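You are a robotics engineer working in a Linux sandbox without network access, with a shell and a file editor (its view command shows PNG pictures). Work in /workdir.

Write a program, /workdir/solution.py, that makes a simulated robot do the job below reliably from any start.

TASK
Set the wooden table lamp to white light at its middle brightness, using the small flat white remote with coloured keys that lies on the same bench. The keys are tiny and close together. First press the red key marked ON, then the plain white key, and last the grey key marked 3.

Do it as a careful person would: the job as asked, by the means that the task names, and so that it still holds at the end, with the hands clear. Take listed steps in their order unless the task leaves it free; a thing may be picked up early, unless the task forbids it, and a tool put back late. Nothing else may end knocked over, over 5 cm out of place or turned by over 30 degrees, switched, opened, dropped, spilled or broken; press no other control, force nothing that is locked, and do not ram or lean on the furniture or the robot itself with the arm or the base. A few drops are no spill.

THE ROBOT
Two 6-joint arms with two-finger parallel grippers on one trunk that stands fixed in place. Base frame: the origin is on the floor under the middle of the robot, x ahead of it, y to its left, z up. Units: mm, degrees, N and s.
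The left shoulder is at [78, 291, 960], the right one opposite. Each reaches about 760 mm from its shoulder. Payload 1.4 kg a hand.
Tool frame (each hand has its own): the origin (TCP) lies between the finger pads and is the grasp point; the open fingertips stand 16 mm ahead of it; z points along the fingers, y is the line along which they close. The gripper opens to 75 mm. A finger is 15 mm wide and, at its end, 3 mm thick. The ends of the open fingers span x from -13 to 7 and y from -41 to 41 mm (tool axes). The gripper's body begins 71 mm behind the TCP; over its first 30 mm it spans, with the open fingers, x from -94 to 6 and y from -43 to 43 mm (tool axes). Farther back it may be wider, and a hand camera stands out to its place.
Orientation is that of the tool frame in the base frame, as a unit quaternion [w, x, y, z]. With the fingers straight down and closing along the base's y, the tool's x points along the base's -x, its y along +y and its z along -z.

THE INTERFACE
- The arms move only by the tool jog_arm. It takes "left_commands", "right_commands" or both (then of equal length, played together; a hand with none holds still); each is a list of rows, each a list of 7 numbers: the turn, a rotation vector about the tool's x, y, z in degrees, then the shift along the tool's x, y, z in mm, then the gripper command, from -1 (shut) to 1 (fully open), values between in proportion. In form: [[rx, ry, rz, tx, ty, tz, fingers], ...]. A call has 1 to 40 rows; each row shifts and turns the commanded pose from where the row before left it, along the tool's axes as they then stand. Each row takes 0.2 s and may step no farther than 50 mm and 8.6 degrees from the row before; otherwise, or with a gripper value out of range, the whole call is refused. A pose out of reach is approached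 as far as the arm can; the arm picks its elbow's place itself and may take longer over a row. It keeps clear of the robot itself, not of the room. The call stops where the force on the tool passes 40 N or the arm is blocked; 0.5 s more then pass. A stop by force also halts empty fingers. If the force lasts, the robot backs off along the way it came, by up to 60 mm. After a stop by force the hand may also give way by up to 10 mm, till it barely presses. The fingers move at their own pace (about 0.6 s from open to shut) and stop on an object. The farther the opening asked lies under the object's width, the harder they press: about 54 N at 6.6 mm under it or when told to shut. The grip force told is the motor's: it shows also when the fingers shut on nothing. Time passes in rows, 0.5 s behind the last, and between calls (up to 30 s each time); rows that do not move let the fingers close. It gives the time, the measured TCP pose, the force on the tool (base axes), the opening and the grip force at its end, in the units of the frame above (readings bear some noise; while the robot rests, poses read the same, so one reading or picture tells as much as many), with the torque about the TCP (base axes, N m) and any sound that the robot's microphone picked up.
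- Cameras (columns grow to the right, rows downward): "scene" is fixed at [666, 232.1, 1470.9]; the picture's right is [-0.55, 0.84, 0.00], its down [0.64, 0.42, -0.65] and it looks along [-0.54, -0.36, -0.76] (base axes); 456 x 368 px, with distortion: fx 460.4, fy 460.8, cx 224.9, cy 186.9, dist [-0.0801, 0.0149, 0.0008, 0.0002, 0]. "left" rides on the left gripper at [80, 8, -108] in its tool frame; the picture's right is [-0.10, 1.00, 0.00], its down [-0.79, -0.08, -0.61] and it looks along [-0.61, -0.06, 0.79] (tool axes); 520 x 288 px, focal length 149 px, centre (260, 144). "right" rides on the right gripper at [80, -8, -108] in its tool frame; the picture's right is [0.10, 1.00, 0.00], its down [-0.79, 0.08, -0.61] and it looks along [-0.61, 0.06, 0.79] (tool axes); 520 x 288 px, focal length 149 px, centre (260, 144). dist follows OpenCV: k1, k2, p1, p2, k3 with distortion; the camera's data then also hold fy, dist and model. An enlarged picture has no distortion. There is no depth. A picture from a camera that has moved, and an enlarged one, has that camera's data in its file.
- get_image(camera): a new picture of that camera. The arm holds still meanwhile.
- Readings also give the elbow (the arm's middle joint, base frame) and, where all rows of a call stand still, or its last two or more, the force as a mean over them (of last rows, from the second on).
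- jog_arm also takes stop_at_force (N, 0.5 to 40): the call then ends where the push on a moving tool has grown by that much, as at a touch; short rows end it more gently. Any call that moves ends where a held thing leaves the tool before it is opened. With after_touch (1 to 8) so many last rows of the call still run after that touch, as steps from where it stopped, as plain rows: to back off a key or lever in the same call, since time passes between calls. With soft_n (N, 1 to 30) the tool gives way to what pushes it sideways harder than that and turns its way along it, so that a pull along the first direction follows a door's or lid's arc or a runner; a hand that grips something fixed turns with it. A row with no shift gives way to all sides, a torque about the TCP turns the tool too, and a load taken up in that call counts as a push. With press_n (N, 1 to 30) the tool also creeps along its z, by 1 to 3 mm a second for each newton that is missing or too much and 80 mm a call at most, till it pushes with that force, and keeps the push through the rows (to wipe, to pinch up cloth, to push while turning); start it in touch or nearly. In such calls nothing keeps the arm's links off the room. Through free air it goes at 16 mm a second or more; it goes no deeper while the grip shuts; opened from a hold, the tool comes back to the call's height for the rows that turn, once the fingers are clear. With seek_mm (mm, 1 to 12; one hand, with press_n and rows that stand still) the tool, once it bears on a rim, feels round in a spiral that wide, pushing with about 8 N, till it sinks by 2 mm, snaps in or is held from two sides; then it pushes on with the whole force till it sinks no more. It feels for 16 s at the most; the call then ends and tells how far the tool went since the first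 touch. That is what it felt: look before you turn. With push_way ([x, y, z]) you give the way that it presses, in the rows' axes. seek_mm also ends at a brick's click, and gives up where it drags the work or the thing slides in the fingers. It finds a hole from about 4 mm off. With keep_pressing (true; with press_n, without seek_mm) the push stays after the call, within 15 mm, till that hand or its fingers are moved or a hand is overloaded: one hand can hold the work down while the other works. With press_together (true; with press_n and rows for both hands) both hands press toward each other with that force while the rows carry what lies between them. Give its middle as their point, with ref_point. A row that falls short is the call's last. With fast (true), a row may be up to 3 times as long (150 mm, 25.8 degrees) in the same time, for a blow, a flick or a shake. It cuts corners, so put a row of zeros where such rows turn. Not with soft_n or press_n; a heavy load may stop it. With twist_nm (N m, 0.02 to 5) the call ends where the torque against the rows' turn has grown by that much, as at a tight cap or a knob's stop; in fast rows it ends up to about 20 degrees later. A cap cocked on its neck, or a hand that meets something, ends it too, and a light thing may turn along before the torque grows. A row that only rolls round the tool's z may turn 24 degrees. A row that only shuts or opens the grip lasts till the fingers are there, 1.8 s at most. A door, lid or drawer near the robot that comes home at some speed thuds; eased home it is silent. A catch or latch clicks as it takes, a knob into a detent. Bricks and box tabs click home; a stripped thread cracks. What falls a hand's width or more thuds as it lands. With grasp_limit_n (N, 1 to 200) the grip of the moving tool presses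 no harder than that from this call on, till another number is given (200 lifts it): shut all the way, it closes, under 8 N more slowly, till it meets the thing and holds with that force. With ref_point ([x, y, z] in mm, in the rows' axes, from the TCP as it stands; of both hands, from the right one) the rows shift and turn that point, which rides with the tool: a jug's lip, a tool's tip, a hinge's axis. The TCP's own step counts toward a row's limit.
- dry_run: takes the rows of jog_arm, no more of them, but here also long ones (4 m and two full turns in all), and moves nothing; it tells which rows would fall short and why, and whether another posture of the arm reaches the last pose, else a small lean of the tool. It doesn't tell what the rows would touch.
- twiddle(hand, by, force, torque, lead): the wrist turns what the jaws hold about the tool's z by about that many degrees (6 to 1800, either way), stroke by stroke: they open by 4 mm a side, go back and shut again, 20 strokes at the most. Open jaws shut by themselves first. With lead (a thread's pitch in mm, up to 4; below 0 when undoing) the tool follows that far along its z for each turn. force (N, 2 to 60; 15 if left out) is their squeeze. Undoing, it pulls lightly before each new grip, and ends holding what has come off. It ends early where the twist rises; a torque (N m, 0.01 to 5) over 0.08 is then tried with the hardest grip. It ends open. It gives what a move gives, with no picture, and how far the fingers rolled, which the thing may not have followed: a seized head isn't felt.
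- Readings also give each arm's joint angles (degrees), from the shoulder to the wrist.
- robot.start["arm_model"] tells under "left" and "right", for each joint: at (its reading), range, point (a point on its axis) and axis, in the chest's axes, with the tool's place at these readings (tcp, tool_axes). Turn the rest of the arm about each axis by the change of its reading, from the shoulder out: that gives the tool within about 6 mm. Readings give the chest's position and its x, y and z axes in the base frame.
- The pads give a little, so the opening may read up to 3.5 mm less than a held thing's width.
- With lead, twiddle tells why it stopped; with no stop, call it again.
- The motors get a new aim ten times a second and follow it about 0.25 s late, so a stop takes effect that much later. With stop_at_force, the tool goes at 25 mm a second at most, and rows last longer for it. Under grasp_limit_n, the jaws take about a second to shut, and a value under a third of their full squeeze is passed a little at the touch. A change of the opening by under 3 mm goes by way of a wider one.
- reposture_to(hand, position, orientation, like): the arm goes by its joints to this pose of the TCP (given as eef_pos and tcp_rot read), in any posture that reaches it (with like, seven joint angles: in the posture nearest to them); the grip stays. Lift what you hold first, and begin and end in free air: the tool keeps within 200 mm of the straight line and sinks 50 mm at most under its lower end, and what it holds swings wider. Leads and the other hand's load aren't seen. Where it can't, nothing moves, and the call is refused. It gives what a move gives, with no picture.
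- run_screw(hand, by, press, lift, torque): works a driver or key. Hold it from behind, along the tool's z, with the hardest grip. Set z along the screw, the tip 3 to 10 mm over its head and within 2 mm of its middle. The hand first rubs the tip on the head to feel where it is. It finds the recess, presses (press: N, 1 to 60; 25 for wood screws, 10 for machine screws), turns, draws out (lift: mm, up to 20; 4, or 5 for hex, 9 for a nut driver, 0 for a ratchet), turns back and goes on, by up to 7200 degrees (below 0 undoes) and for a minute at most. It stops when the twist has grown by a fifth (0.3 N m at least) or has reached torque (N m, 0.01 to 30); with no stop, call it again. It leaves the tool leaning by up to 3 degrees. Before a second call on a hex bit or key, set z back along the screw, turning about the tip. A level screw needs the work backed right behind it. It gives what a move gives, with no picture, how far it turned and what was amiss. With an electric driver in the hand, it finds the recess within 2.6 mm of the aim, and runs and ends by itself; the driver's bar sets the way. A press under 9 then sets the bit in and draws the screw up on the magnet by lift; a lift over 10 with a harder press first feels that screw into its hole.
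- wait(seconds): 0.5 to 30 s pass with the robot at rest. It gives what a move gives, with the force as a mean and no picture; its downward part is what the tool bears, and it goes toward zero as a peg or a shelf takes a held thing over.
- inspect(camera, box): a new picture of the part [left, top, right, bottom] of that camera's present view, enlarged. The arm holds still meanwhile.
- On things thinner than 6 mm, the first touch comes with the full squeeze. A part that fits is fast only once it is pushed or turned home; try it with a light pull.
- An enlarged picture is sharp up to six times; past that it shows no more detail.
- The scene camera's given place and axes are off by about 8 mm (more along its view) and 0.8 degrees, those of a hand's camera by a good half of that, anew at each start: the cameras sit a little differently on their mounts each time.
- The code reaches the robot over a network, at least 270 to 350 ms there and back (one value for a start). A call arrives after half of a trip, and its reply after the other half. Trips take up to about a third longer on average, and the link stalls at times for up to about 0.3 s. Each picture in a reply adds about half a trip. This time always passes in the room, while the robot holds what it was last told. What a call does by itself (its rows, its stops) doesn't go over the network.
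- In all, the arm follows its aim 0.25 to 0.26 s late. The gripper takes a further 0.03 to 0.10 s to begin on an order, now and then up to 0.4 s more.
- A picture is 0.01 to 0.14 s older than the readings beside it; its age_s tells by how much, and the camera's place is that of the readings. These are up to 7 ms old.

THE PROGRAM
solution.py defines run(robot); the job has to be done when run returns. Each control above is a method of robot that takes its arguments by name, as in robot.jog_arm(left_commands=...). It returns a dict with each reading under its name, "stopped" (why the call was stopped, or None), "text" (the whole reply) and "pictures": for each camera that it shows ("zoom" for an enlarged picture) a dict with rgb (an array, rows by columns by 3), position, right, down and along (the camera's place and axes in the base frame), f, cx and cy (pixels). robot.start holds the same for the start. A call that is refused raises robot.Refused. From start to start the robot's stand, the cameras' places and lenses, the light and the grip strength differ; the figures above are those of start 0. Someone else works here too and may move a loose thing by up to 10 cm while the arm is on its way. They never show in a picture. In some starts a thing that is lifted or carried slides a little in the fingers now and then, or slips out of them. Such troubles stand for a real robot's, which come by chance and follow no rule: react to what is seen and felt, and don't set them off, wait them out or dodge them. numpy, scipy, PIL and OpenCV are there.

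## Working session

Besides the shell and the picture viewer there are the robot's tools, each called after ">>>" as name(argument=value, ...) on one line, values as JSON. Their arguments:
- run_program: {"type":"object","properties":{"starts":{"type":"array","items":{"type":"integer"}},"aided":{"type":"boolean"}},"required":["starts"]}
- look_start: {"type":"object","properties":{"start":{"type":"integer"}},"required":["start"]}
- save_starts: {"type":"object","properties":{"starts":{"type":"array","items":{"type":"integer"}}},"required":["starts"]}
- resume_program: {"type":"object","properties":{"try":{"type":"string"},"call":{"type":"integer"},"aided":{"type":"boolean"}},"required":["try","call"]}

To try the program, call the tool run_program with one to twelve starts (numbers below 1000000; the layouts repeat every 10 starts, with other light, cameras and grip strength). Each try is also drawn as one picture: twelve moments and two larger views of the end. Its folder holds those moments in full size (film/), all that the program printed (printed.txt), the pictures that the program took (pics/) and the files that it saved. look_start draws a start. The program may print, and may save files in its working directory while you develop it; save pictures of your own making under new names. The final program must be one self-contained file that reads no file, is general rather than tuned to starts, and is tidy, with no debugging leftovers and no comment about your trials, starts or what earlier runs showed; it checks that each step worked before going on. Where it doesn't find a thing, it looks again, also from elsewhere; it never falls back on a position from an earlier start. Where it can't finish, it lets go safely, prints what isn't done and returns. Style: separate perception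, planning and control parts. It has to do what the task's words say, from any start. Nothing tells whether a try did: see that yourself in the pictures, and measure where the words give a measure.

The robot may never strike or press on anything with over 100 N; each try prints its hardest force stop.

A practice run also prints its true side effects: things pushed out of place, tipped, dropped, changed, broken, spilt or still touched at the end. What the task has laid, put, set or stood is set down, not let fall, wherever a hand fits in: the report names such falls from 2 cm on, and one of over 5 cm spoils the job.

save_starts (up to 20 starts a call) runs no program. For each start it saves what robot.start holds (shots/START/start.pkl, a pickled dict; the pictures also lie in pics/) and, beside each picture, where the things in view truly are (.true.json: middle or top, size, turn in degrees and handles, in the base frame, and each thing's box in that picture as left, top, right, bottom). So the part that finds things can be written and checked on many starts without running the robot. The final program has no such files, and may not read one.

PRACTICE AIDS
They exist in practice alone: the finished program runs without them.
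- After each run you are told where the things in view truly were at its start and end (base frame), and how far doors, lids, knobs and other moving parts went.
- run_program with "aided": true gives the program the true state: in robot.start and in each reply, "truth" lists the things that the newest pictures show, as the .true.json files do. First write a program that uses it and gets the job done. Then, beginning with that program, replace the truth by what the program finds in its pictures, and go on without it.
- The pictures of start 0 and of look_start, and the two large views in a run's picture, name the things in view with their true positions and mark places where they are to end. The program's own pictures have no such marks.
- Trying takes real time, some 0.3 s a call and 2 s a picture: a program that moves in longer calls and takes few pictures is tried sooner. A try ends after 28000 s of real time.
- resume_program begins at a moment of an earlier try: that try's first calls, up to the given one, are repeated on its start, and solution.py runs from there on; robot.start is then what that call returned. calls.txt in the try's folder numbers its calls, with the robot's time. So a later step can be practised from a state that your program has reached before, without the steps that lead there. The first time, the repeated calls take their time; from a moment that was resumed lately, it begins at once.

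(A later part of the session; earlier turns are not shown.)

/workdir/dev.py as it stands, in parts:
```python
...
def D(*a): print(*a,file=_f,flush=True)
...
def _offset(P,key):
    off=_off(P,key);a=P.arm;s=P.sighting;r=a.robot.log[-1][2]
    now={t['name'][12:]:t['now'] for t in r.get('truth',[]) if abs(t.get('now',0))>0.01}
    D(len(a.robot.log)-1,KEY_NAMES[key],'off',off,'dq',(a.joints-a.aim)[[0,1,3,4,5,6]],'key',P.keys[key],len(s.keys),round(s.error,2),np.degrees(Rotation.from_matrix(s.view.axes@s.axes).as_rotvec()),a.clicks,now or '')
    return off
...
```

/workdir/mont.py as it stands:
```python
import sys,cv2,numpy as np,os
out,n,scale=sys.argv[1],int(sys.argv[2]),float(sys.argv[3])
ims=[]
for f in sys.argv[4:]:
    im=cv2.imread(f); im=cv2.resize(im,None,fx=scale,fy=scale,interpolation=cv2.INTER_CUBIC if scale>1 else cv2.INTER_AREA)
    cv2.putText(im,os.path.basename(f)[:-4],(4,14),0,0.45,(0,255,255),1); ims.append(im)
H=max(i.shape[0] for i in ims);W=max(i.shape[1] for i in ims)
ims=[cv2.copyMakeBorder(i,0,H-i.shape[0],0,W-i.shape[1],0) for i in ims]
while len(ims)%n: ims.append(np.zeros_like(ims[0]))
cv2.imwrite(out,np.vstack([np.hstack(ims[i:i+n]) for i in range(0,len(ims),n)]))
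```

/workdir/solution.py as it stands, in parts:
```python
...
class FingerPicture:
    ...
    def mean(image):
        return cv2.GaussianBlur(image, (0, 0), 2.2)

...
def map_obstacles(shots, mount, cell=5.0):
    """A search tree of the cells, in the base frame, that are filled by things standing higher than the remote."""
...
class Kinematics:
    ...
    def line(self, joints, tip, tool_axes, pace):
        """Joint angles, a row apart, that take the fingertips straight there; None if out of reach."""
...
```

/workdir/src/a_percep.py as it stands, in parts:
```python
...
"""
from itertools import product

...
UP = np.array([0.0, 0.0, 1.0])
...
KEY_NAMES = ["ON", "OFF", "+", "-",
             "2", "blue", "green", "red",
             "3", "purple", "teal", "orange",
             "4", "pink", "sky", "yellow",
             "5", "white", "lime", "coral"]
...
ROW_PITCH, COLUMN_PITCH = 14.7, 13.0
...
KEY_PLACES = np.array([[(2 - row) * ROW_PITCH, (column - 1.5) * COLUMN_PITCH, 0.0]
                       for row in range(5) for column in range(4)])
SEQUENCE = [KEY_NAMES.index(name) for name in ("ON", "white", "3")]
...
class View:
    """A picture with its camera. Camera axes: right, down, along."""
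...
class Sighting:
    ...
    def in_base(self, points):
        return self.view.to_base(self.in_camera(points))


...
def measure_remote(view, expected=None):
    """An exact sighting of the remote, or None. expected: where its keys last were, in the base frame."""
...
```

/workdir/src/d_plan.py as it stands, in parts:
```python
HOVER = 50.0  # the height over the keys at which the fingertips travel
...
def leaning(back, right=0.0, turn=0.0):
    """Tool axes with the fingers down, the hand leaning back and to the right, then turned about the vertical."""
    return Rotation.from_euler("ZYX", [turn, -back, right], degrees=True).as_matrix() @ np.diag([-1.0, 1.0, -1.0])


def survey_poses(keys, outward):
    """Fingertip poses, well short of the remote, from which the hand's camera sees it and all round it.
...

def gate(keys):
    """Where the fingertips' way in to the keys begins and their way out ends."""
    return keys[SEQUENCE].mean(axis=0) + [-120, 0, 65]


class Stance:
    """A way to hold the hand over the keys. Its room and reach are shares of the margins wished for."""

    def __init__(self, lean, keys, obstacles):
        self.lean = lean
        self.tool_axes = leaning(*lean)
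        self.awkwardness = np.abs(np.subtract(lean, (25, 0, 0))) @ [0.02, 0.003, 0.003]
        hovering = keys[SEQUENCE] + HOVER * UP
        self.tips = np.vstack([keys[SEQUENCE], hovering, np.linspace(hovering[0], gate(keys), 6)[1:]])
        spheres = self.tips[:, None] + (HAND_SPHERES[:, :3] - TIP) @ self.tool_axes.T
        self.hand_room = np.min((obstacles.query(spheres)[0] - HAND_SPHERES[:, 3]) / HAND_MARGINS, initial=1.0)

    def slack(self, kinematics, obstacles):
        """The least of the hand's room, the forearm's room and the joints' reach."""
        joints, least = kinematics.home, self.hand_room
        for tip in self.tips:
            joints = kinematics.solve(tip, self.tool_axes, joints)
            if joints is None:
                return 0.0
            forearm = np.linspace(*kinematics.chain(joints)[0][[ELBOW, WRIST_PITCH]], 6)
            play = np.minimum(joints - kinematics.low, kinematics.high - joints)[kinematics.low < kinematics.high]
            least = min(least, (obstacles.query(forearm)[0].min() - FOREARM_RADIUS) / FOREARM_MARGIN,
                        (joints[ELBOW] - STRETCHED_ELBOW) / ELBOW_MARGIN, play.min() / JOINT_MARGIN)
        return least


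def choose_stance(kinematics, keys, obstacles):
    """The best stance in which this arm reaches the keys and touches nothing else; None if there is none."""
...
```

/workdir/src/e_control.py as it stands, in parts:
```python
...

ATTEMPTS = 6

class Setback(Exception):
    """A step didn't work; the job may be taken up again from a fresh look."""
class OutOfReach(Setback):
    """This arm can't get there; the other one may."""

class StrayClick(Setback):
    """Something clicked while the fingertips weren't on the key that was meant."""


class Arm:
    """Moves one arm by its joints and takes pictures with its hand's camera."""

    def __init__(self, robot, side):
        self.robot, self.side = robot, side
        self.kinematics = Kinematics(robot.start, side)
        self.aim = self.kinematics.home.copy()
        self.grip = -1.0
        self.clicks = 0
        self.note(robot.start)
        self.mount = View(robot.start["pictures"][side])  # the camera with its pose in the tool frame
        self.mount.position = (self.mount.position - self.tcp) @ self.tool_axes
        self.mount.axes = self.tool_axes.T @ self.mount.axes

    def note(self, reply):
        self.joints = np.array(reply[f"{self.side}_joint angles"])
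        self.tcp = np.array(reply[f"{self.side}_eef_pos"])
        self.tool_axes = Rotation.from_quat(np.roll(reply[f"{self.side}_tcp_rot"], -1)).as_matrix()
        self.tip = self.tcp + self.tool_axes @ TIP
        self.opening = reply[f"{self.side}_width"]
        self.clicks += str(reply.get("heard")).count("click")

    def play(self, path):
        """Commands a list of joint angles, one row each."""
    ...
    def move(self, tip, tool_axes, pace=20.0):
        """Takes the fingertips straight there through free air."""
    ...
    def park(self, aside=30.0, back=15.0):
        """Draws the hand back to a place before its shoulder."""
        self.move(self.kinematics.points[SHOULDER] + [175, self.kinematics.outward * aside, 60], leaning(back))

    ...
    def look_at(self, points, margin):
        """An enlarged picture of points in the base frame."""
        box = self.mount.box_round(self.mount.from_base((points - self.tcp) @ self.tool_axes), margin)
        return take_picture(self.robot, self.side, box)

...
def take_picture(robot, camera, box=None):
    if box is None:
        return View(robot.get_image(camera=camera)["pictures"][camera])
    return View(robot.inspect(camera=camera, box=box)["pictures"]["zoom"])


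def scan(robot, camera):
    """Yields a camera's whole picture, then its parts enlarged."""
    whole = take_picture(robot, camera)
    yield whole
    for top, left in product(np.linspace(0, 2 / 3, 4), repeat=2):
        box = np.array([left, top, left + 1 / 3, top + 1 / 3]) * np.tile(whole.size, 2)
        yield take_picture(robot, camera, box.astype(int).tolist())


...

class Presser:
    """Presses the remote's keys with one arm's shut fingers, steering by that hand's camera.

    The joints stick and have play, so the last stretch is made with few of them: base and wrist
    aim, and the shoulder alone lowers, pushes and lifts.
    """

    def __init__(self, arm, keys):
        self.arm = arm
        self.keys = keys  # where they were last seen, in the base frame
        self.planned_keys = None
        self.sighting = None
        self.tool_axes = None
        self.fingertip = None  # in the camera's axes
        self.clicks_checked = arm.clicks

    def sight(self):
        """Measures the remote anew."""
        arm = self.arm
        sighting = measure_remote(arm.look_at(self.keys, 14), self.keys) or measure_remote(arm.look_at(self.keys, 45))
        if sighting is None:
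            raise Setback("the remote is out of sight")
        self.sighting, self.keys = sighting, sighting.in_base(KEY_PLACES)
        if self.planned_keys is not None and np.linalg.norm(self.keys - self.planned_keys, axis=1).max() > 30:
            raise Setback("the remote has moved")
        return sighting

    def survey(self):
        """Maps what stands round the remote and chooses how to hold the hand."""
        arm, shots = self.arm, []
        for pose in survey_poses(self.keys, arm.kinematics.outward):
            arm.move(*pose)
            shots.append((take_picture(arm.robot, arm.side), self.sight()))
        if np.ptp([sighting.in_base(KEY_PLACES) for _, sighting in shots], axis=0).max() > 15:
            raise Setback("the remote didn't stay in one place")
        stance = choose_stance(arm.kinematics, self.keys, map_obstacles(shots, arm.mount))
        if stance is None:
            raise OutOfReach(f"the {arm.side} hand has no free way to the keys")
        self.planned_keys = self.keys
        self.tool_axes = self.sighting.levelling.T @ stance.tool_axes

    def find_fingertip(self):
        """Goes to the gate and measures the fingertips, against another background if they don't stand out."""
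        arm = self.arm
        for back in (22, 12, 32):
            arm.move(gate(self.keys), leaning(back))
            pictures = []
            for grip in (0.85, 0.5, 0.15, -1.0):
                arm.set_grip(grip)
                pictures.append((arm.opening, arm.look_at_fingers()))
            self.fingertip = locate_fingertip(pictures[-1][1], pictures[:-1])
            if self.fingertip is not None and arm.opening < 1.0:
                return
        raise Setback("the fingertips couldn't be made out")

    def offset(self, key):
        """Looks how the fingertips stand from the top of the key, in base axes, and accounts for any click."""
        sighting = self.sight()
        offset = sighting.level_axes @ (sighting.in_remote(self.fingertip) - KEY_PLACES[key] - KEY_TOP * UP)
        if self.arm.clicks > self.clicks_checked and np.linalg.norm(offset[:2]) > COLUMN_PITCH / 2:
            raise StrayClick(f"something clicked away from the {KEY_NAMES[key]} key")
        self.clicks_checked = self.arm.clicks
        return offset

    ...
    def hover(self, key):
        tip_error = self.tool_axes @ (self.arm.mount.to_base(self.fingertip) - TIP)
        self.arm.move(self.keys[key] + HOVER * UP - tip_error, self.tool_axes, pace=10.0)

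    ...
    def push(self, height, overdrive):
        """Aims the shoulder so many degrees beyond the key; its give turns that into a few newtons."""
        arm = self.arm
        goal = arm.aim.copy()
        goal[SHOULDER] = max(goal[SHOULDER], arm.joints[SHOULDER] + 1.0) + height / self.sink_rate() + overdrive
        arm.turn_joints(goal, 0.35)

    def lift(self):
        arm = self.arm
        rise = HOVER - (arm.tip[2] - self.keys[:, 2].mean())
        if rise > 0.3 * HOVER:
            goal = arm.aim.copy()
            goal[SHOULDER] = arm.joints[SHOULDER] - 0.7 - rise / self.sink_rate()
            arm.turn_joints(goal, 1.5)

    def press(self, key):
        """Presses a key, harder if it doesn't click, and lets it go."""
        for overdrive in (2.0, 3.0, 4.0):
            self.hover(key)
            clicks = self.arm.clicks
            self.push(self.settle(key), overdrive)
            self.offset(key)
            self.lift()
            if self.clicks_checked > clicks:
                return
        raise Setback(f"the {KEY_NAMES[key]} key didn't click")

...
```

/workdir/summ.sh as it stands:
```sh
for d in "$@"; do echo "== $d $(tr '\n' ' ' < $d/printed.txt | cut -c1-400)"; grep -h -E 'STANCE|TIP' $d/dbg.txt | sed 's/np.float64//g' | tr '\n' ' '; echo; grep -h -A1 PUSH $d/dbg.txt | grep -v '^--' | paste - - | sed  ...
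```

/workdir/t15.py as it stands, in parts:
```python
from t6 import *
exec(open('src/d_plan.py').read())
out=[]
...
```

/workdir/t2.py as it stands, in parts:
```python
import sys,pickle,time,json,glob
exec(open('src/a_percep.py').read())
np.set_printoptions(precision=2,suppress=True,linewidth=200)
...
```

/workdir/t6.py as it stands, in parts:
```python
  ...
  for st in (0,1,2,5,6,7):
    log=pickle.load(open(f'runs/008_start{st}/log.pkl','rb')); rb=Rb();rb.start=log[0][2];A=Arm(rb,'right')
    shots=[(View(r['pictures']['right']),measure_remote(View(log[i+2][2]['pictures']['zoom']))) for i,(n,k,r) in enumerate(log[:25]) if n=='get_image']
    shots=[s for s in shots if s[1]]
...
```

```bash
cd /workdir && cat > t19.py <<'EOF'
from t6 import *
import glob,re
np.set_printoptions(precision=1,suppress=True,linewidth=200)
for d in sys.argv[1:]:
    log=pickle.load(open(d+'/log.pkl','rb'))
    G=[(i,k['camera']) for i,(n,k,r) in enumerate(log) if n=='get_image' and k['camera']!='scene'][-6:]
    G=[g for g in G if g[1]==G[-1][1]]
    S=[measure_remote(View(log[i+1][2]['pictures']['zoom'])) or measure_remote(View(log[i+2][2]['pictures']['zoom'])) for i,c in G]
    K=np.array([s.in_base(KEY_PLACES) for s in S]);dr=[];n=0
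    for l in open(d+'/dbg.txt'):
        m=re.match(r'\d+ (\S+) off \[([^]]*)\].*key \[([^]]*)\]',l)
        if m: dr.append(np.array(m[3].split(),float)-K[-1][KEY_NAMES.index(m[1])]); first=m[2] if len(dr)==1 else first
    rep=sum(log[i][0]==log[i+1][0]=='inspect' for i in range(len(log)-1))
    print(d[-3:],'survey ptp',np.ptp(K,axis=0).max(0),'steps',np.linalg.norm(np.diff(K,axis=0),axis=2).max(1),'drift first',dr[0],'max %.1f'%np.linalg.norm(dr,axis=1).max(),'off',first,'relooks',rep)
EOF
python3 t19.py runs/009_* runs/010_*; grep -A12 -B3 -m1 'PUSH' runs/010_start114/dbg.txt | cut -c1-130
```

```text
100 survey ptp [4.7 2.  1.5] steps [3.  2.5 4.1] drift first [-1.   4.   0.6] max 6.7 off -0.  -3.9 49.9 relooks 0
101 survey ptp [3.3 4.3 6.5] steps [4.3 4.5 3. ] drift first [-0.2 11.3  4.5] max 16.5 off  -1.6 -11.3  48.5 relooks 0
107 survey ptp [2.1 1.6 3.8] steps [1.7 3.  2.6] drift first [ 1.1 -2.3  3.8] max 7.5 off -2.7  3.4 49.2 relooks 0
111 survey ptp [3.9 6.7 6.5] steps [3.8 3.4 3.1 3.7 3.9] drift first [-0.7  5.9  8.5] max 13.8 off -1.2 -6.5 44.7 relooks 0
112 survey ptp [4.1 6.3 3.6] steps [1.6 1.4 6.7 2.5 1.5] drift first [ 4.8 -3.3  5.2] max 9.1 off -7.6  6.7 46.3 relooks 13
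113 survey ptp [12.5  4.3  8.5] steps [ 2.   3.6 11.4  2.1  2.1] drift first [ 10.9 -12.5  -0.7] max 17.8 off -8.8 15.5 53.6 relooks 0
114 survey ptp [4.  4.7 5.8] steps [2.7 3.  5.1 2.8 3.2] drift first [ 1.6 -6.7 -3. ] max 9.6 off -1.9 12.3 56.6 relooks 0
117 survey ptp [4.4 3.5 4.6] steps [2.1 2.  3.2 2.4 1.9] drift first [0.3 3.5 4.7] max 8.2 off -2.2 -1.  48.6 relooks 0
119 survey ptp [3.1 2.5 3.6] steps [1.4 1.9 2.8 2.  2.1] drift first [-4.8  6.4 -0.7] max 12.1 off  4.7 -6.3 52.2 relooks 0
52 ON off [0.8 0.1 4. ] dq [ 0.1 -0.7 -0.3  0.2 -0.1  0.2] key [494.   56.9 839.9] 19 0.06 [ 3.  -1.4 -0.2] 0 
54 ON off [1.4 0.5 4.1] dq [ 0.1 -0.8 -0.3  0.   0.   0.2] key [493.9  56.9 840. ] 19 0.06 [ 3.  -1.4 -0.2] 0 
56 ON off [ 0.7 -0.1  0.7] dq [ 0.3 -0.6 -0.3  0.   0.   0.2] key [493.3  57.5 840. ] 18 0.06 [ 2.9 -1.4 -0.1] 0 
PUSH 0.7 2.0
58 ON off [ 0.9 -0.3 -0.7] dq [ 0.1 -2.4 -1.2  0.6 -0.1  0.2] key [493.9  57.  838.7] 18 0.06 [ 3.  -1.2  0.2] 1 
61 white off [ 1.5 -2.2 40.2] dq [-0.1  0.8 -0.4  0.3 -0.5 -0.2] key [433.9  74.4 841.5] 19 0.06 [ 3.2 -1.3  0.5] 1 
63 white off [ 4.2  1.3 42.4] dq [-0.1  0.8 -0.5  0.8 -0.2 -0.1] key [433.4  74.3 841.4] 19 0.06 [ 3.2 -1.3  0.6] 1 
65 white off [ 3.9  3.  33.6] dq [-0.1 -0.8  0.1 -0.1 -0.1 -0. ] key [433.   74.2 840.5] 19 0.05 [ 3.2 -1.3  0.6] 1 
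67 white off [ 2.5  2.2 24.2] dq [-0.  -0.9  0.   0.1 -0.1 -0. ] key [433.   73.9 840.2] 16 0.05 [ 3.2 -1.2  0.6] 1 
69 white off [ 1.   0.9 15.1] dq [-0.1 -0.8  0.   0.3 -0.1 -0. ] key [433.   73.5 840. ] 12 0.07 [ 3.3 -1.3  0.5] 1 
71 white off [ 0.8  1.2 13.2] dq [-0.  -1.1  0.   0.5 -0.1 -0. ] key [433.2  73.4 839.9] 12 0.06 [ 3.2 -1.3  0.5] 1 
73 white off [0.5 1.1 7. ] dq [-0.  -0.8  0.   0.4 -0.1 -0. ] key [432.9  73.3 839.7] 10 0.07 [ 3.3 -1.3  0.4] 1 
75 white off [0.4 1.  4.5] dq [-0.2 -0.9 -0.1  0.4 -0.1 -0. ] key [433.4  72.9 839.6] 10 0.08 [ 3.3 -1.3  0.3] 1 
77 white off [0.1 0.8 2.6] dq [-0.  -0.7 -0.1  0.4 -0.1 -0. ] key [433.2  73.2 840.1] 10 0.06 [ 3.2 -1.3  0.4] 1 
PUSH 2.6 2.0
79 white off [-0.1  0.8 -0. ] dq [-0.  -2.3 -0.9  0.1 -0.1 -0. ] key [435.8  75.1 838.5] 10 0.05 [ 3.2 -1.2  0.1] 2 
```

```bash
cd /workdir && head -22 runs/010_start112/calls.txt | tr '\n' ';'; ls runs/010_start112/pics | grep png | head -20 | tr '\n' ' '; python3 mont.py mine/a.png 3 1 runs/010_start112/pics/{000_scene,00[2-4]_scene,01[5-7]_zoom}.png runs/010_start111/pics/00[2-4]_scene.png
```

```text
1 3.3 s jog_arm;2 6.4 s jog_arm;3 6.7 s get_image;4 7.6 s inspect;5 8.4 s inspect;6 9.2 s inspect;7 10.0 s inspect;8 10.8 s inspect;9 11.7 s inspect;10 12.5 s inspect;11 13.5 s inspect;12 14.3 s inspect;13 15.1 s inspect;14 15.9 s inspect;15 16.7 s inspect;16 17.5 s inspect;17 18.3 s inspect;18 20.1 s jog_arm;19 24.5 s jog_arm;20 24.9 s get_image;21 25.4 s inspect;22 27.6 s jog_arm;000_left.png 000_right.png 000_scene.png 004_scene.png 005_zoom.png 006_zoom.png 007_zoom.png 008_zoom.png 009_zoom.png 010_zoom.png 011_zoom.png 013_zoom.png 014_zoom.png 015_zoom.png 016_zoom.png 017_zoom.png 018_zoom.png 019_zoom.png 024_right.png 025_zoom.png 
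```

View /workdir/mine/a.png

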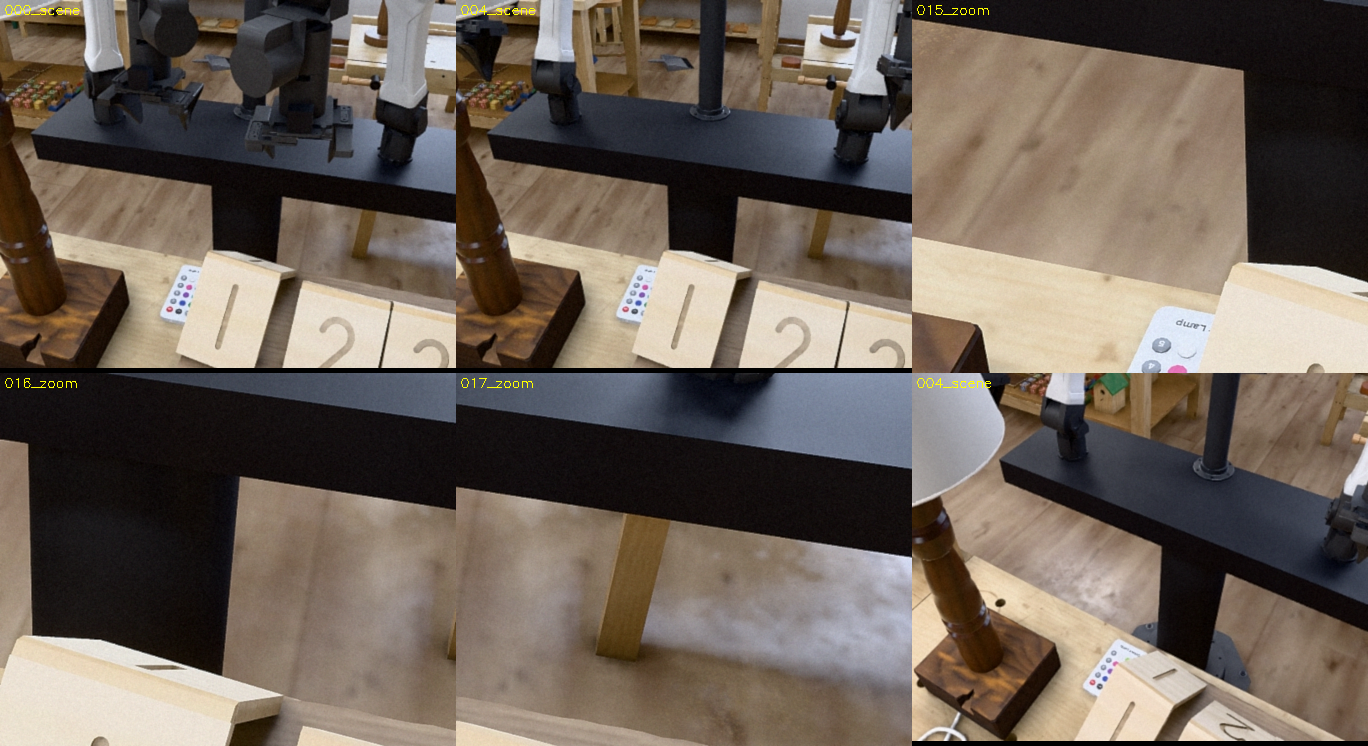

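```bash
cd /workdir && python3 - <<'EOF'
s=open('src/d_plan.py').read()
a=s.index('def gate'); b=s.index('class Stance')
s=s[:a]+'''def way_in(keys):
    """Points of the straight way on which the fingertips come to the keys, and by which they leave."""
    return keys[SEQUENCE].mean(axis=0) + np.linspace([-120, 0, HOVER + 15], [-30, 0, HOVER], 4)


'''+s[b:]
a=s.index('        hovering ='); b=s.index('        spheres =')
s=s[:a]+"        self.tips = np.vstack([keys[SEQUENCE] + HOVER * UP, keys[SEQUENCE], way_in(keys)])\n"+s[b:]
open('src/d_plan.py','w').write(s)

s=open('src/a_percep.py').read().replace("from itertools import product","from itertools import cycle, islice, product");open('src/a_percep.py','w').write(s)

s=open('src/e_control.py').read()
def cut(s,a,b,new=''):
    i=s.index(a);j=s.index(b,i) if b else len(s);return s[:i]+new+s[j:]
s=cut(s,'class StrayClick','class Arm')
s=s.replace('ATTEMPTS = 6','ATTEMPTS = 8')
s=s.replace("        self.clicks = 0\n","        self.clicked = False  # whether a click was heard that isn't yet accounted for\n")
s=s.replace('''self.clicks += str(reply.get("heard")).count("click")''','''self.clicked |= "click" in str(reply.get("heard"))''')
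s=cut(s,'def scan(','class Presser','''class Search:
    """Looks for the remote from one lookout after another. Each search goes on where the last left off."""

    def __init__(self, robot, arms):
        self.robot = robot
        self.lookouts = [(None, None), *product((-220.0, 30.0), arms)]
        self.turns = cycle(self.lookouts)

    def scan(self, camera):
        """Yields a camera's whole picture, then its parts enlarged."""
        whole = take_picture(self.robot, camera)
        yield whole
        for top, left in product(np.linspace(0, 2 / 3, 4), repeat=2):
            box = np.array([left, top, left + 1 / 3, top + 1 / 3]) * np.tile(whole.size, 2)
            yield take_picture(self.robot, camera, box.astype(int).tolist())

    def find_keys(self):
        """Roughly where the remote's keys are, in the base frame."""
        for aside, arm in islice(self.turns, len(self.lookouts)):
            if arm:
                arm.park(aside, back=35.0)
            sighting = next(filter(None, map(measure_remote, self.scan(arm.side if arm else "scene"))), None)
            if arm:
                arm.park()
            if sighting:
                return sighting.in_base(KEY_PLACES)
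        raise Setback("the remote wasn't found")


''')
s=cut(s,"        self.planned_keys = None\n","    def find_fingertip",'''        self.sighting = None
        self.tool_axes = None
        self.fingertip = None  # in the camera's axes
        self.key_clicked = False

    def sight(self):
        """Measures the remote anew and checks that it still lies where it did."""
        arm = self.arm
        sighting = measure_remote(arm.look_at(self.keys, 14), self.keys) or measure_remote(arm.look_at(self.keys, 45))
        if sighting is None:
            raise Setback("the remote is out of sight")
        keys = sighting.in_base(KEY_PLACES)
        if self.sighting:
            reading_error = 10 + 0.15 * np.linalg.norm(sighting.origin - self.sighting.origin)
            if np.linalg.norm(keys - self.keys, axis=1).max() > reading_error:
                raise Setback("the remote has moved")
        self.sighting, self.keys = sighting, keys
        return sighting

    def survey(self):
        """Maps what stands round the remote and chooses how to hold the hand."""
        arm, shots = self.arm, []
        for pose in survey_poses(self.keys, arm.kinematics.outward):
            arm.move(*pose)
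            shots.append((take_picture(arm.robot, arm.side), self.sight()))
        stance = choose_stance(arm.kinematics, self.keys, map_obstacles(shots, arm.mount))
        if stance is None:
            raise OutOfReach(f"the {arm.side} hand has no free way to the keys")
        self.tool_axes = self.sighting.levelling.T @ stance.tool_axes

''')
s=s.replace("Goes to the gate and measures the fingertips, against","Measures the fingertips where the way in begins, against").replace("arm.move(gate(self.keys), leaning(back))","arm.move(way_in(self.keys)[0], leaning(back))")
s=s.replace('''    def offset(self, key):''','''    def enter(self):
        for tip in way_in(self.keys)[[0, -1]]:
            self.arm.move(tip, self.tool_axes, pace=10.0)
        self.sight()

    def leave(self):
        self.lift()
        self.arm.move(way_in(self.keys)[0], self.tool_axes)

    def offset(self, key):''')
s=cut(s,"        if self.arm.clicks > self.clicks_checked","        return offset",'''        if self.arm.clicked:
            if np.linalg.norm(offset[:2]) > COLUMN_PITCH / 2:
                raise Setback(f"something clicked away from the {KEY_NAMES[key]} key")
            self.arm.clicked, self.key_clicked = False, True
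''')
s=cut(s,"        for overdrive in (2.0",None,'''        self.key_clicked = False
        for overdrive in (2.0, 3.0, 4.0):
            self.hover(key)
            self.push(self.settle(key), overdrive)
            self.offset(key)
            self.lift()
            if self.key_clicked:
                return
        raise Setback(f"the {KEY_NAMES[key]} key didn't click")


class Job:
    """The whole job, taken up again after each setback."""

    def __init__(self, robot):
        self.troubles = (Setback, robot.Refused)
        self.arms = [Arm(robot, "right"), Arm(robot, "left")]  # the one that works comes first
        self.search = Search(robot, self.arms)
        self.pending = list(SEQUENCE)

    def attempt(self):
        """Finds the remote and presses the pending keys, striking each off as it is done."""
        presser = Presser(self.arms[0], self.search.find_keys())
        presser.survey()
        presser.find_fingertip()
        try:
            presser.enter()
            while self.pending:
                presser.press(self.pending[0])
                print(f"Pressed {KEY_NAMES[self.pending.pop(0)]}.")
        finally:
            presser.leave()

    def withdraw(self):
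        for arm in self.arms:
            try:
                arm.park()
            except self.troubles as trouble:
                print(f"The {arm.side} hand couldn't be drawn back: {trouble}.")

    def check_stray_clicks(self):
        for arm in self.arms:
            if arm.clicked:
                print("Another key may have been pressed, so the keys must be pressed again from the first.")
                arm.clicked, self.pending = False, list(SEQUENCE)

    def do(self):
        self.withdraw()
        for number in range(ATTEMPTS):
            change_arms = False
            try:
                self.attempt()
            except self.troubles as trouble:
                print(f"Setback: {trouble}.")
                change_arms = isinstance(trouble, OutOfReach) or number % 3 == 2
            self.withdraw()
            self.check_stray_clicks()
            if not self.pending:
                return
            if change_arms:
                self.arms.reverse()
        print("Not done: the lamp isn't set. Keys still to press:", ", ".join(KEY_NAMES[k] for k in self.pending))


def run(robot):
    Job(robot).do()
''')
open('src/e_control.py','w').write(s)
s=open('dev.py').read().replace("a.clicks,","sum(str(l[2].get('heard')).count('click') for l in a.robot.log),");open('dev.py','w').write(s)
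EOF
cat > drag.py <<'EOF'

# ---- practice harness: the robot itself drags the remote behind the program's back ----
import pickle,copy
SCEN=eval(open('/workdir/scen.txt').read())
_run2=run
def run(robot):
    st=min(range(20),key=lambda i:np.abs(np.subtract(pickle.load(open(f'/workdir/shots/{i}/start.pkl','rb'))['left_eef_pos'],robot.start['left_eef_pos'])).sum())
    when,shifts,grab,noscene=SCEN[st];done=[]
    def drag(P):
        done.append(1);a=P.arm;home=(a.kinematics.tip(a.aim),a.kinematics.pose(a.aim)[1]);Q=copy.copy(P);k=KEY_NAMES.index(grab)
        D('DRAG')
        if when=='enter': _enter(Q)
        Q.hover(k);Q.push(_settle(Q,k),2.5);Q.offset(k)
        for sh in shifts: a.play(a.kinematics.line(a.aim,a.kinematics.tip(a.aim)+np.r_[sh,0],a.kinematics.pose(a.aim)[1],3.0))
        Q.lift();a.clicked=False;a.move(*home);D('DRAGGED')
    _enter,_settle,_scan=Presser.enter,Presser.settle,Search.scan
    def enter(P):
        if when=='enter' and not done: drag(P)
        _enter(P)
    def settle(P,key):
        if when==KEY_NAMES[key] and not done: drag(P)
        return _settle(P,key)
    Presser.enter,Presser.settle=enter,settle
    if noscene: Search.scan=lambda S,c: [] if c=='scene' else _scan(S,c)
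    _run2(robot)
EOF
cat > scen.txt <<'EOF'
{10:('enter',[(-8,-45)],'teal',0),11:('white',[(0,-15),(55,0)],'purple',0),12:('enter',[(-25,-10),(0,-80)],'teal',0),13:('3',[(0,-15),(85,0)],'purple',1)}
EOF
cat src/[a-e]_*.py dev.py drag.py > solution.py; python3 -m pyflakes solution.py 2>&1 | head; python3 -c "import ast;ast.parse(open('solution.py').read())"
```

```text
python3.13: No module named pyflakes
```

>>> run_program(starts=[10,11,12,13], aided=true)

```text
start 10: the program ran to its end; ended at 171 s after 131 calls; force stops 0; side effects: remote teal was pressed out of turn; picture: runs/011_start10/film.png
truly, at the start (base frame, mm): lamp remote on key middle [446.0, 1.0, 828.0], slid to -0.0 (shut 0.0, open 1.0); lamp remote white key middle [387.0, 14.0, 828.0], slid to -0.0 (shut 0.0, open 1.0); lamp remote level three key middle [416.0, 1.0, 828.0], slid to -0.0 (shut 0.0, open 1.0); table number one stand middle [476.0, 106.0, 931.0], turned 81.0 degrees; lamp remote coral key middle [387.0, 40.0, 828.0], slid to -0.0 (shut 0.0, open 1.0); lamp remote yellow key middle [402.0, 40.0, 828.0], slid to -0.0 (shut 0.0, open 1.0); lamp remote lime key middle [387.0, 27.0, 828.0], slid to -0.0 (shut 0.0, open 1.0); table number two stand middle [495.0, 213.0, 933.0], turned 85.0 degrees; lamp remote sky key middle [402.0, 27.0, 828.0], slid to -0.0 (shut 0.0, open 1.0); lamp remote orange key middle [416.0, 40.0, 828.0], slid to -0.0 (shut 0.0, open 1.0); table lamp middle [515.0, -127.0, 1123.0], turned 91.0 degrees; lamp remote pink key middle [402.0, 14.0, 828.0], slid to -0.0 (shut 0.0, open 1.0); lamp remote teal key middle [416.0, 27.0, 828.0], slid to -0.0 (shut 0.0, open 1.0); lamp remote level five key middle [387.0, 1.0, 828.0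], slid to -0.0 (shut 0.0, open 1.0); lamp remote red key middle [431.0, 40.0, 828.0], slid to -0.0 (shut 0.0, open 1.0); lamp remote middle [410.0, 20.0, 823.0], turned -90.0 degrees
truly, at the end (base frame, mm): lamp remote on key middle [451.0, -24.0, 828.0], slid to -0.0 (shut 0.0, open 1.0); lamp remote white key middle [391.0, -16.0, 828.0], slid to -0.0 (shut 0.0, open 1.0); lamp remote level three key middle [421.0, -27.0, 828.0], slid to -0.0 (shut 0.0, open 1.0); table number three stand middle [500.0, 301.0, 933.0], turned 87.0 degrees; table number four stand middle [500.0, 392.0, 931.0], turned 85.0 degrees; table number two stand middle [495.0, 213.0, 933.0], turned 85.0 degrees; oak beam offcut middle [511.0, 254.0, 856.0], turned 90.0 degrees; table lamp middle [515.0, -127.0, 1123.0], turned 91.0 degrees; table number one stand middle [476.0, 106.0, 931.0], turned 81.0 degrees; table number nine stand middle [421.0, 608.0, 857.0], turned 83.0 degrees; lamp remote level five key middle [392.0, -29.0, 828.0], slid to -0.0 (shut 0.0, open 1.0); lamp remote level four key middle [407.0, -28.0, 828.0], slid to -0.0 (shut 0.0, open 1.0); lamp remote coral key middle [389.0, 10.0, 828.0], slid to -0.0 (shut 0.0, open 1.0); lamp remote pink key middle [405.0, -15.0, 828.0], slid to -0.0 (shut 0.0, open 1.0); lamp remote yellow key middle [403.0, 11.0, 828.0], slid to -0.0 (shut 0.0, open 1.0); lamp remote lime key middle [390.0, -3.0, 828.0], slid to -0.0 (shut 0.0, open 1.0)
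truly, parts that move: lamp remote on key slides from 0 (shut) to 1 (open) mm: -0 at the start, -0 to 1.2 on the way, -0 at the end; lamp remote white key slides from 0 (shut) to 1 (open) mm: -0 at the start, -0 to 1.2 on the way, -0 at the end; lamp remote level three key slides from 0 (shut) to 1 (open) mm: -0 at the start, -0 to 1.2 on the way, -0 at the end; lamp remote coral key slides from 0 (shut) to 1 (open) mm: -0 at the start, -0 to -0 on the way, -0 at the end; lamp remote yellow key slides from 0 (shut) to 1 (open) mm: -0 at the start, -0 to -0 on the way, -0 at the end; lamp remote lime key slides from 0 (shut) to 1 (open) mm: -0 at the start, -0 to -0 on the way, -0 at the end; lamp remote sky key slides from 0 (shut) to 1 (open) mm: -0 at the start, -0 to -0 on the way, -0 at the end; lamp remote orange key slides from 0 (shut) to 1 (open) mm: -0 at the start, -0 to -0 on the way, -0 at the end
Pressed ON.
Pressed white.
Pressed 3.

start 11: the program ran to its end; ended at 256 s after 185 calls; force stops 0; side effects: remote was pushed out of place; remote purple was pressed out of turn; picture: runs/011_start11/film.png
truly, at the start (base frame, mm): lamp remote on key middle [496.0, 50.0, 828.0], slid to -0.0 (shut 0.0, open 1.0); lamp remote white key middle [437.0, 63.0, 828.0], slid to -0.0 (shut 0.0, open 1.0); lamp remote level three key middle [466.0, 50.0, 828.0], slid to -0.0 (shut 0.0, open 1.0); lamp remote coral key middle [437.0, 89.0, 828.0], slid to -0.0 (shut 0.0, open 1.0); lamp remote lime key middle [437.0, 76.0, 828.0], slid to -0.0 (shut 0.0, open 1.0); lamp remote yellow key middle [452.0, 89.0, 828.0], slid to -0.0 (shut 0.0, open 1.0); table number one stand middle [526.0, 156.0, 931.0], turned 81.0 degrees; lamp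 remote sky key middle [452.0, 76.0, 828.0], slid to -0.0 (shut 0.0, open 1.0); lamp remote level five key middle [437.0, 50.0, 828.0], slid to -0.0 (shut 0.0, open 1.0); lamp remote pink key middle [452.0, 63.0, 828.0], slid to -0.0 (shut 0.0, open 1.0); lamp remote orange key middle [466.0, 89.0, 828.0], slid to -0.0 (shut 0.0, open 1.0); lamp remote teal key middle [466.0, 76.0, 828.0], slid to -0.0 (shut 0.0, open 1.0); lamp remote level four key middle [452.0, 50.0, 828.0], slid to -0.0 (shut 0.0, open 1.0); lamp remote middle [460.0, 70.0, 823.0], turned -90.0 degrees; lamp remote purple key middle [466.0, 63.0, 828.0], slid to -0.0 (shut 0.0, open 1.0); lamp remote red key middle [481.0, 89.0, 828.0], slid to -0.0 (shut 0.0, open 1.0)
truly, at the end (base frame, mm): lamp remote on key middle [558.0, 49.0, 828.0], slid to -0.0 (shut 0.0, open 1.0); lamp remote white key middle [499.0, 61.0, 828.0], slid to -0.0 (shut 0.0, open 1.0); lamp remote level three key middle [529.0, 49.0, 828.0], slid to -0.0 (shut 0.0, open 1.0); table number two stand middle [545.0, 263.0, 933.0], turned 85.0 degrees; table number three stand middle [550.0, 351.0, 933.0], turned 87.0 degrees; table number one stand middle [526.0, 156.0, 931.0], turned 81.0 degrees; table number four stand middle [550.0, 441.0, 931.0], turned 85.0 degrees; oak beam offcut middle [561.0, 304.0, 856.0], turned 90.0 degrees; table lamp middle [565.0, -78.0, 1123.0], turned 91.0 degrees; lamp remote coral key middle [498.0, 87.0, 828.0], slid to -0.0 (shut 0.0, open 1.0); lamp remote lime key middle [499.0, 74.0, 828.0], slid to -0.0 (shut 0.0, open 1.0); lamp remote yellow key middle [513.0, 87.0, 828.0], slid to -0.0 (shut 0.0, open 1.0); lamp remote sky key middle [513.0, 74.0, 828.0], slid to -0.0 (shut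 0.0, open 1.0); lamp remote orange key middle [528.0, 88.0, 828.0], slid to -0.0 (shut 0.0, open 1.0); lamp remote level five key middle [499.0, 48.0, 828.0], slid to -0.0 (shut 0.0, open 1.0); lamp remote pink key middle [514.0, 61.0, 828.0], slid to -0.0 (shut 0.0, open 1.0)
truly, parts that move: lamp remote on key slides from 0 (shut) to 1 (open) mm: -0 at the start, -0 to 1.2 on the way, -0 at the end; lamp remote white key slides from 0 (shut) to 1 (open) mm: -0 at the start, -0 to 1.2 on the way, -0 at the end; lamp remote level three key slides from 0 (shut) to 1 (open) mm: -0 at the start, -0 to 1.2 on the way, -0 at the end; lamp remote coral key slides from 0 (shut) to 1 (open) mm: -0 at the start, -0 to -0 on the way, -0 at the end; lamp remote lime key slides from 0 (shut) to 1 (open) mm: -0 at the start, -0 to -0 on the way, -0 at the end; lamp remote yellow key slides from 0 (shut) to 1 (open) mm: -0 at the start, -0 to -0 on the way, -0 at the end; lamp remote sky key slides from 0 (shut) to 1 (open) mm: -0 at the start, -0 to -0 on the way, -0 at the end; lamp remote level five key slides from 0 (shut) to 1 (open) mm: -0 at the start, -0 to -0 on the way, -0 at the end
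Pressed ON.
Setback: the remote has moved.
Pressed white.
Pressed 3.

start 12: the program ran to its end; ended at 363 s after 253 calls; force stops 0; side effects: remote was pushed out of place; remote teal was pressed out of turn; picture: runs/011_start12/film.png
truly, at the start (base frame, mm): lamp remote on key middle [496.0, 1.0, 828.0], slid to -0.0 (shut 0.0, open 1.0); lamp remote white key middle [437.0, 14.0, 828.0], slid to -0.0 (shut 0.0, open 1.0); lamp remote level three key middle [466.0, 1.0, 828.0], slid to -0.0 (shut 0.0, open 1.0); lamp remote coral key middle [437.0, 40.0, 828.0], slid to -0.0 (shut 0.0, open 1.0); table number one stand middle [526.0, 106.0, 931.0], turned 81.0 degrees; lamp remote lime key middle [437.0, 27.0, 828.0], slid to -0.0 (shut 0.0, open 1.0); lamp remote yellow key middle [452.0, 40.0, 828.0], slid to -0.0 (shut 0.0, open 1.0); lamp remote sky key middle [452.0, 27.0, 828.0], slid to -0.0 (shut 0.0, open 1.0); lamp remote level five key middle [437.0, 1.0, 828.0], slid to -0.0 (shut 0.0, open 1.0); lamp remote orange key middle [466.0, 40.0, 828.0], slid to -0.0 (shut 0.0, open 1.0); lamp remote pink key middle [452.0, 14.0, 828.0], slid to -0.0 (shut 0.0, open 1.0); lamp remote level four key middle [452.0, 1.0, 828.0], slid to -0.0 (shut 0.0, open 1.0); lamp remote teal key middle [466.0, 27.0, 828.0], slid to -0.0 (shut 0.0, open 1.0); lamp remote middle [460.0, 20.0, 823.0], turned -90.0 degrees; lamp remote red key middle [481.0, 40.0, 828.0], slid to -0.0 (shut 0.0, open 1.0); lamp remote purple key middle [466.0, 14.0, 828.0], slid to -0.0 (shut 0.0, open 1.0)
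truly, at the end (base frame, mm): lamp remote on key middle [497.0, -44.0, 828.0], slid to -0.0 (shut 0.0, open 1.0); lamp remote white key middle [440.0, -66.0, 828.0], slid to -0.0 (shut 0.0, open 1.0); lamp remote level three key middle [472.0, -61.0, 828.0], slid to -0.0 (shut 0.0, open 1.0); table number three stand middle [550.0, 301.0, 933.0], turned 87.0 degrees; table number four stand middle [550.0, 392.0, 931.0], turned 85.0 degrees; table number two stand middle [545.0, 214.0, 933.0], turned 85.0 degrees; oak beam offcut middle [561.0, 254.0, 856.0], turned 90.0 degrees; table number one stand middle [526.0, 106.0, 931.0], turned 81.0 degrees; table lamp middle [564.0, -129.0, 1123.0], turned 92.0 degrees; lamp remote level five key middle [447.0, -77.0, 828.0], slid to -0.0 (shut 0.0, open 1.0); lamp remote lime key middle [433.0, -56.0, 828.0], slid to -0.0 (shut 0.0, open 1.0); lamp remote coral key middle [426.0, -45.0, 828.0], slid to -0.0 (shut 0.0, open 1.0); lamp remote level four key middle [460.0, -69.0, 828.0], slid to -0.0 (shut 0.0, open 1.0); lamp remote pink key middle [452.0, -58.0, 828.0], slid to -0.0 (shut 0.0, open 1.0); lamp remote sky key middle [445.0, -47.0, 828.0], slid to -0.0 (shut 0.0, open 1.0); table number nine stand middle [471.0, 608.0, 857.0], turned 83.0 degrees
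truly, parts that move: lamp remote on key slides from 0 (shut) to 1 (open) mm: -0 at the start, -0 to 1.2 on the way, -0 at the end; lamp remote white key slides from 0 (shut) to 1 (open) mm: -0 at the start, -0 to 1.2 on the way, -0 at the end; lamp remote level three key slides from 0 (shut) to 1 (open) mm: -0 at the start, -0 to 1.2 on the way, -0 at the end; lamp remote coral key slides from 0 (shut) to 1 (open) mm: -0 at the start, -0 to -0 on the way, -0 at the end; lamp remote lime key slides from 0 (shut) to 1 (open) mm: -0 at the start, -0 to -0 on the way, -0 at the end; lamp remote yellow key slides from 0 (shut) to 1 (open) mm: -0 at the start, -0 to -0 on the way, -0 at the end; lamp remote sky key slides from 0 (shut) to 1 (open) mm: -0 at the start, -0 to -0 on the way, -0 at the end; lamp remote level five key slides from 0 (shut) to 1 (open) mm: -0 at the start, -0 to -0 on the way, -0 at the end
Setback: the remote has moved.
Setback: the right arm was stopped (stopped in row 3 (right hand): the arm was blocked (hand on something outside); the commanded pose is now the measured one).
Pressed ON.
Pressed white.
Pressed 3.

start 13: the program ran to its end; ended at 331 s after 238 calls; force stops 0; side effects: remote was pushed out of place; remote purple was pressed out of turn; picture: runs/011_start13/film.png
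truly, at the start (base frame, mm): lamp remote on key middle [446.0, 1.0, 828.0], slid to -0.0 (shut 0.0, open 1.0); lamp remote white key middle [387.0, 14.0, 828.0], slid to -0.0 (shut 0.0, open 1.0); lamp remote level three key middle [416.0, 1.0, 828.0], slid to -0.0 (shut 0.0, open 1.0); table number one stand middle [476.0, 106.0, 931.0], turned 81.0 degrees; table lamp middle [515.0, -127.0, 1123.0], turned 91.0 degrees; lamp remote coral key middle [387.0, 40.0, 828.0], slid to -0.0 (shut 0.0, open 1.0); table number two stand middle [495.0, 213.0, 933.0], turned 85.0 degrees; lamp remote lime key middle [387.0, 27.0, 828.0], slid to -0.0 (shut 0.0, open 1.0); lamp remote level five key middle [387.0, 1.0, 828.0], slid to -0.0 (shut 0.0, open 1.0); lamp remote sky key middle [402.0, 27.0, 828.0], slid to -0.0 (shut 0.0, open 1.0); lamp remote level four key middle [402.0, 1.0, 828.0], slid to -0.0 (shut 0.0, open 1.0); lamp remote pink key middle [402.0, 14.0, 828.0], slid to -0.0 (shut 0.0, open 1.0); lamp remote middle [410.0, 20.0, 823.0], turned -90.0 degrees; lamp remote level two key middle [431.0, 1.0, 828.0], slid to -0.0 (shut 0.0, open 1.0); lamp remote purple key middle [416.0, 14.0, 828.0], slid to -0.0 (shut 0.0, open 1.0); lamp remote blue key middle [431.0, 14.0, 828.0], slid to -0.0 (shut 0.0, open 1.0)
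truly, at the end (base frame, mm): lamp remote on key middle [529.0, -3.0, 828.0], slid to -0.0 (shut 0.0, open 1.0); lamp remote white key middle [470.0, 11.0, 828.0], slid to -0.0 (shut 0.0, open 1.0); lamp remote level three key middle [499.0, -3.0, 828.0], slid to -0.0 (shut 0.0, open 1.0); table number three stand middle [500.0, 301.0, 933.0], turned 87.0 degrees; table number four stand middle [500.0, 392.0, 931.0], turned 85.0 degrees; table number two stand middle [495.0, 213.0, 933.0], turned 85.0 degrees; oak beam offcut middle [511.0, 254.0, 856.0], turned 90.0 degrees; table lamp middle [515.0, -127.0, 1123.0], turned 91.0 degrees; table number one stand middle [476.0, 106.0, 931.0], turned 81.0 degrees; table number nine stand middle [421.0, 608.0, 857.0], turned 83.0 degrees; lamp remote coral key middle [470.0, 37.0, 828.0], slid to -0.0 (shut 0.0, open 1.0); lamp remote yellow key middle [485.0, 37.0, 828.0], slid to -0.0 (shut 0.0, open 1.0); lamp remote lime key middle [470.0, 24.0, 828.0], slid to -0.0 (shut 0.0, open 1.0); lamp remote orange key middle [500.0, 36.0, 828.0], slid to -0.0 (shut 0.0, open 1.0); lamp remote level five key middle [470.0, -2.0, 828.0], slid to -0.0 (shut 0.0, open 1.0); lamp remote sky key middle [485.0, 24.0, 828.0], slid to -0.0 (shut 0.0, open 1.0)
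truly, parts that move: lamp remote on key slides from 0 (shut) to 1 (open) mm: -0 at the start, -0 to 1.2 on the way, -0 at the end; lamp remote white key slides from 0 (shut) to 1 (open) mm: -0 at the start, -0 to 1.2 on the way, -0 at the end; lamp remote level three key slides from 0 (shut) to 1 (open) mm: -0 at the start, -0 to 1.2 on the way, -0 at the end; lamp remote coral key slides from 0 (shut) to 1 (open) mm: -0 at the start, -0 to -0 on the way, -0 at the end; lamp remote lime key slides from 0 (shut) to 1 (open) mm: -0 at the start, -0 to -0 on the way, -0 at the end; lamp remote level five key slides from 0 (shut) to 1 (open) mm: -0 at the start, -0 to -0 on the way, -0 at the end; lamp remote sky key slides from 0 (shut) to 1 (open) mm: -0 at the start, -0 to -0 on the way, -0 at the end; lamp remote level four key slides from 0 (shut) to 1 (open) mm: -0 at the start, -0 to -0 on the way, -0 at the end
Pressed ON.
Pressed white.
Setback: the remote has moved.
Setback: the fingertips couldn't be made out.
Pressed 3.
```

```bash
cd /workdir; bash summ.sh runs/011_*
```

```text
== runs/011_start10 Pressed ON. Pressed white. Pressed 3. 
STANCE 3737 [417.3  20.8 835.2] ((25, 12, -15), (1.0), (1.0)) 0.4 TIP [  1.9 -15.1 137.5] 
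PUSH 1.0 2.5	57 teal off [-0.6 -0.4 -0.7] dq [ 0.1 -2.7 -0.9 1.1 0.1 0. ] 14 0.08 [ 2.2 -0.1 -3.2] 1 {'teal key': 1.2}
PUSH 2.7 2.0	83 ON off [ 1.4 0.3 -1. ] dq [-0. -2.4 -1.1 0.9 0.1 0.1] 17 0.03 [1.9 0.2 1.1] 2 {'on key': 1.2}
PUSH 0.8 2.0	104 white off [-1.2 -0.4 -0.6] dq [ 0.1 -2.4 -1. 1.2 -0.1 -0.2] 9 0.04 [2.1 0. 1. ] 3 {'white key': 1.2}
PUSH 1.9 2.0	127 3 off [ 0.4 0.7 -1. ] dq [ 0.1 -2.6 -0.9 0.8 0.2 0.1] 16 0.03 [2.1 0.3 1.2] 4 {'level three key': 1.2}
== runs/011_start11 Pressed ON. Setback: the remote has moved. Pressed white. Pressed 3. 
STANCE 3768 [474.7  53.5 822.6] ((25, 12, 0), (0.98), (0.98)) 0.5 TIP [ -1.9 -10.6 147. ] STANCE 3639 [529.   50.2 821.4] ((35, 12, -15), (0.79), (0.78)) 0.3 TIP None TIP [ -1.9 -10.6 147. ] 
PUSH 2.9 2.0	53 ON off [ 1.1 -0.8 -0.8] dq [ 0.2 -2.5 -0.5 0.1 -0. 0.2] 18 0.05 [-1.4 1.7 0.9] 1 {'on key': 1.2}
PUSH 1.6 2.5	75 purple off [-0.4 -0.5 -0.3] dq [ 0.3 -3. -0.2 -0. -0.2 0.1] 14 0.1 [-1.5 1.4 1. ] 2 {'purple key': 1.2}
PUSH 2.7 2.0	156 white off [-0.2 1.1 -0.5] dq [ 0.5 -2.2 -0.8 -0.2 0.3 0.3] 7 0.02 [-1.9 1.7 0.6] 3 {'white key': 1.2}
PUSH 0.8 2.0	181 3 off [ 1.2 -0.3 -0.4] dq [ 0.3 -2.4 0.3 -0.9 0.3 0.4] 14 0.03 [-1.7 1.9 1.3] 4 {'level three key': 1.2
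== runs/011_start12 Setback: the remote has moved. Setback: the right arm was stopped (stopped in row 3 (right hand): the arm was blocked (hand on something outside); the commanded pose is now the measured one). Pressed ON. Pressed white. Pressed 3. 
STANCE 4163 [469.   23.7 824. ] ((25, 12, -15), (1.0), (1.0)) 0.5 TIP [  0.5 -16.6 149.5] STANCE 4273 [451.3 -47.2 824. ] ((25, 36, -60), (0.61), (0.61)) 0.7 TIP [  0.5 -16.6 149.7] STANCE 4948 [451.6 -46.1 824.7] ((30, 36, -60), (0.47), (0.47)) 0.7 TIP [  0.5 -16.6 149.4] 
PUSH 0.8 2.5	57 teal off [ 0.3 -0.8 -0.5] dq [ 0.2 -3. -0.6 0.8 0.1 -0. ] 14 0.1 [ 2.4 1.2 -0.8] 1 {'teal key': 1.2}
PUSH 2.7 2.0	195 ON off [ 1.8 1.5 -0.2] dq [ 0.1 -2.4 0. 0.4 0.6 -0.2] 8 0.08 [ 2.5 0.6 33.1] 4 {'on key': 1.2}
PUSH 1.5 2.0	222 white off [ 0.3 0.2 -0.3] dq [ 0.1 -1.9 -0.4 0.7 1.3 -0. ] 7 0.02 [ 2.7 0.9 32.5] 5 {'white key': 1.2}
PUSH 1.8 2.0	249 3 off [ 1.4 -0. -0.3] dq [-0.3 -2.1 0.1 0.4 1. -0.4] 10 0.01 [ 2.6 0.8 33.5] 6 {'level three key': 1.2}
== runs/011_start13 Pressed ON. Pressed white. Setback: the remote has moved. Setback: the fingertips couldn't be made out. Pressed 3. 
STANCE 4004 [394.9  41.2 835.8] ((25, 12, -15), (1.0), (1.0)) 0.4 TIP [ -1.  -19.3 135.5] STANCE 4038 [486.8  29.6 839.2] ((25, 12, -15), (0.83), (0.83)) 0.3 TIP None TIP None TIP None STANCE 4269 [483.6  33.9 839.5] ((25, 8, 0), (0.63), (0.63)) 0.3 TIP None TIP [ -1.1 -19.3 135.5] 
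PUSH 2.9 2.0	57 ON off [ 0.3 -0.8 -1.1] dq [ 0.2 -2.3 -0.6 0.5 0.2 0.1] 17 0.03 [ 2.1 -1.5 4.3] 1 {'on key': 1.2}
PUSH 1.5 2.0	80 white off [-0.3 0.4 -0.3] dq [ 0. -2.4 -0.5 0.2 0.1 0.1] 10 0.05 [ 2.4 -1.3 4.5] 2 {'white key': 1.2}
PUSH 1.3 2.5	104 purple off [-0.2 -0.3 -0.6] dq [ 0.2 -2.6 -0.6 0.8 -0.1 0.2] 14 0.09 [ 2.6 -1.4 4.5] 3 {'purple key': 1
PUSH 0.4 2.0	234 3 off [ 1.2 -1.1 -1.3] dq [ 0.2 -2.1 -1.5 0.4 0.2 0.3] 15 0.05 [ 2.2 -2. 4.1] 4 {'level three key': 1.2
```

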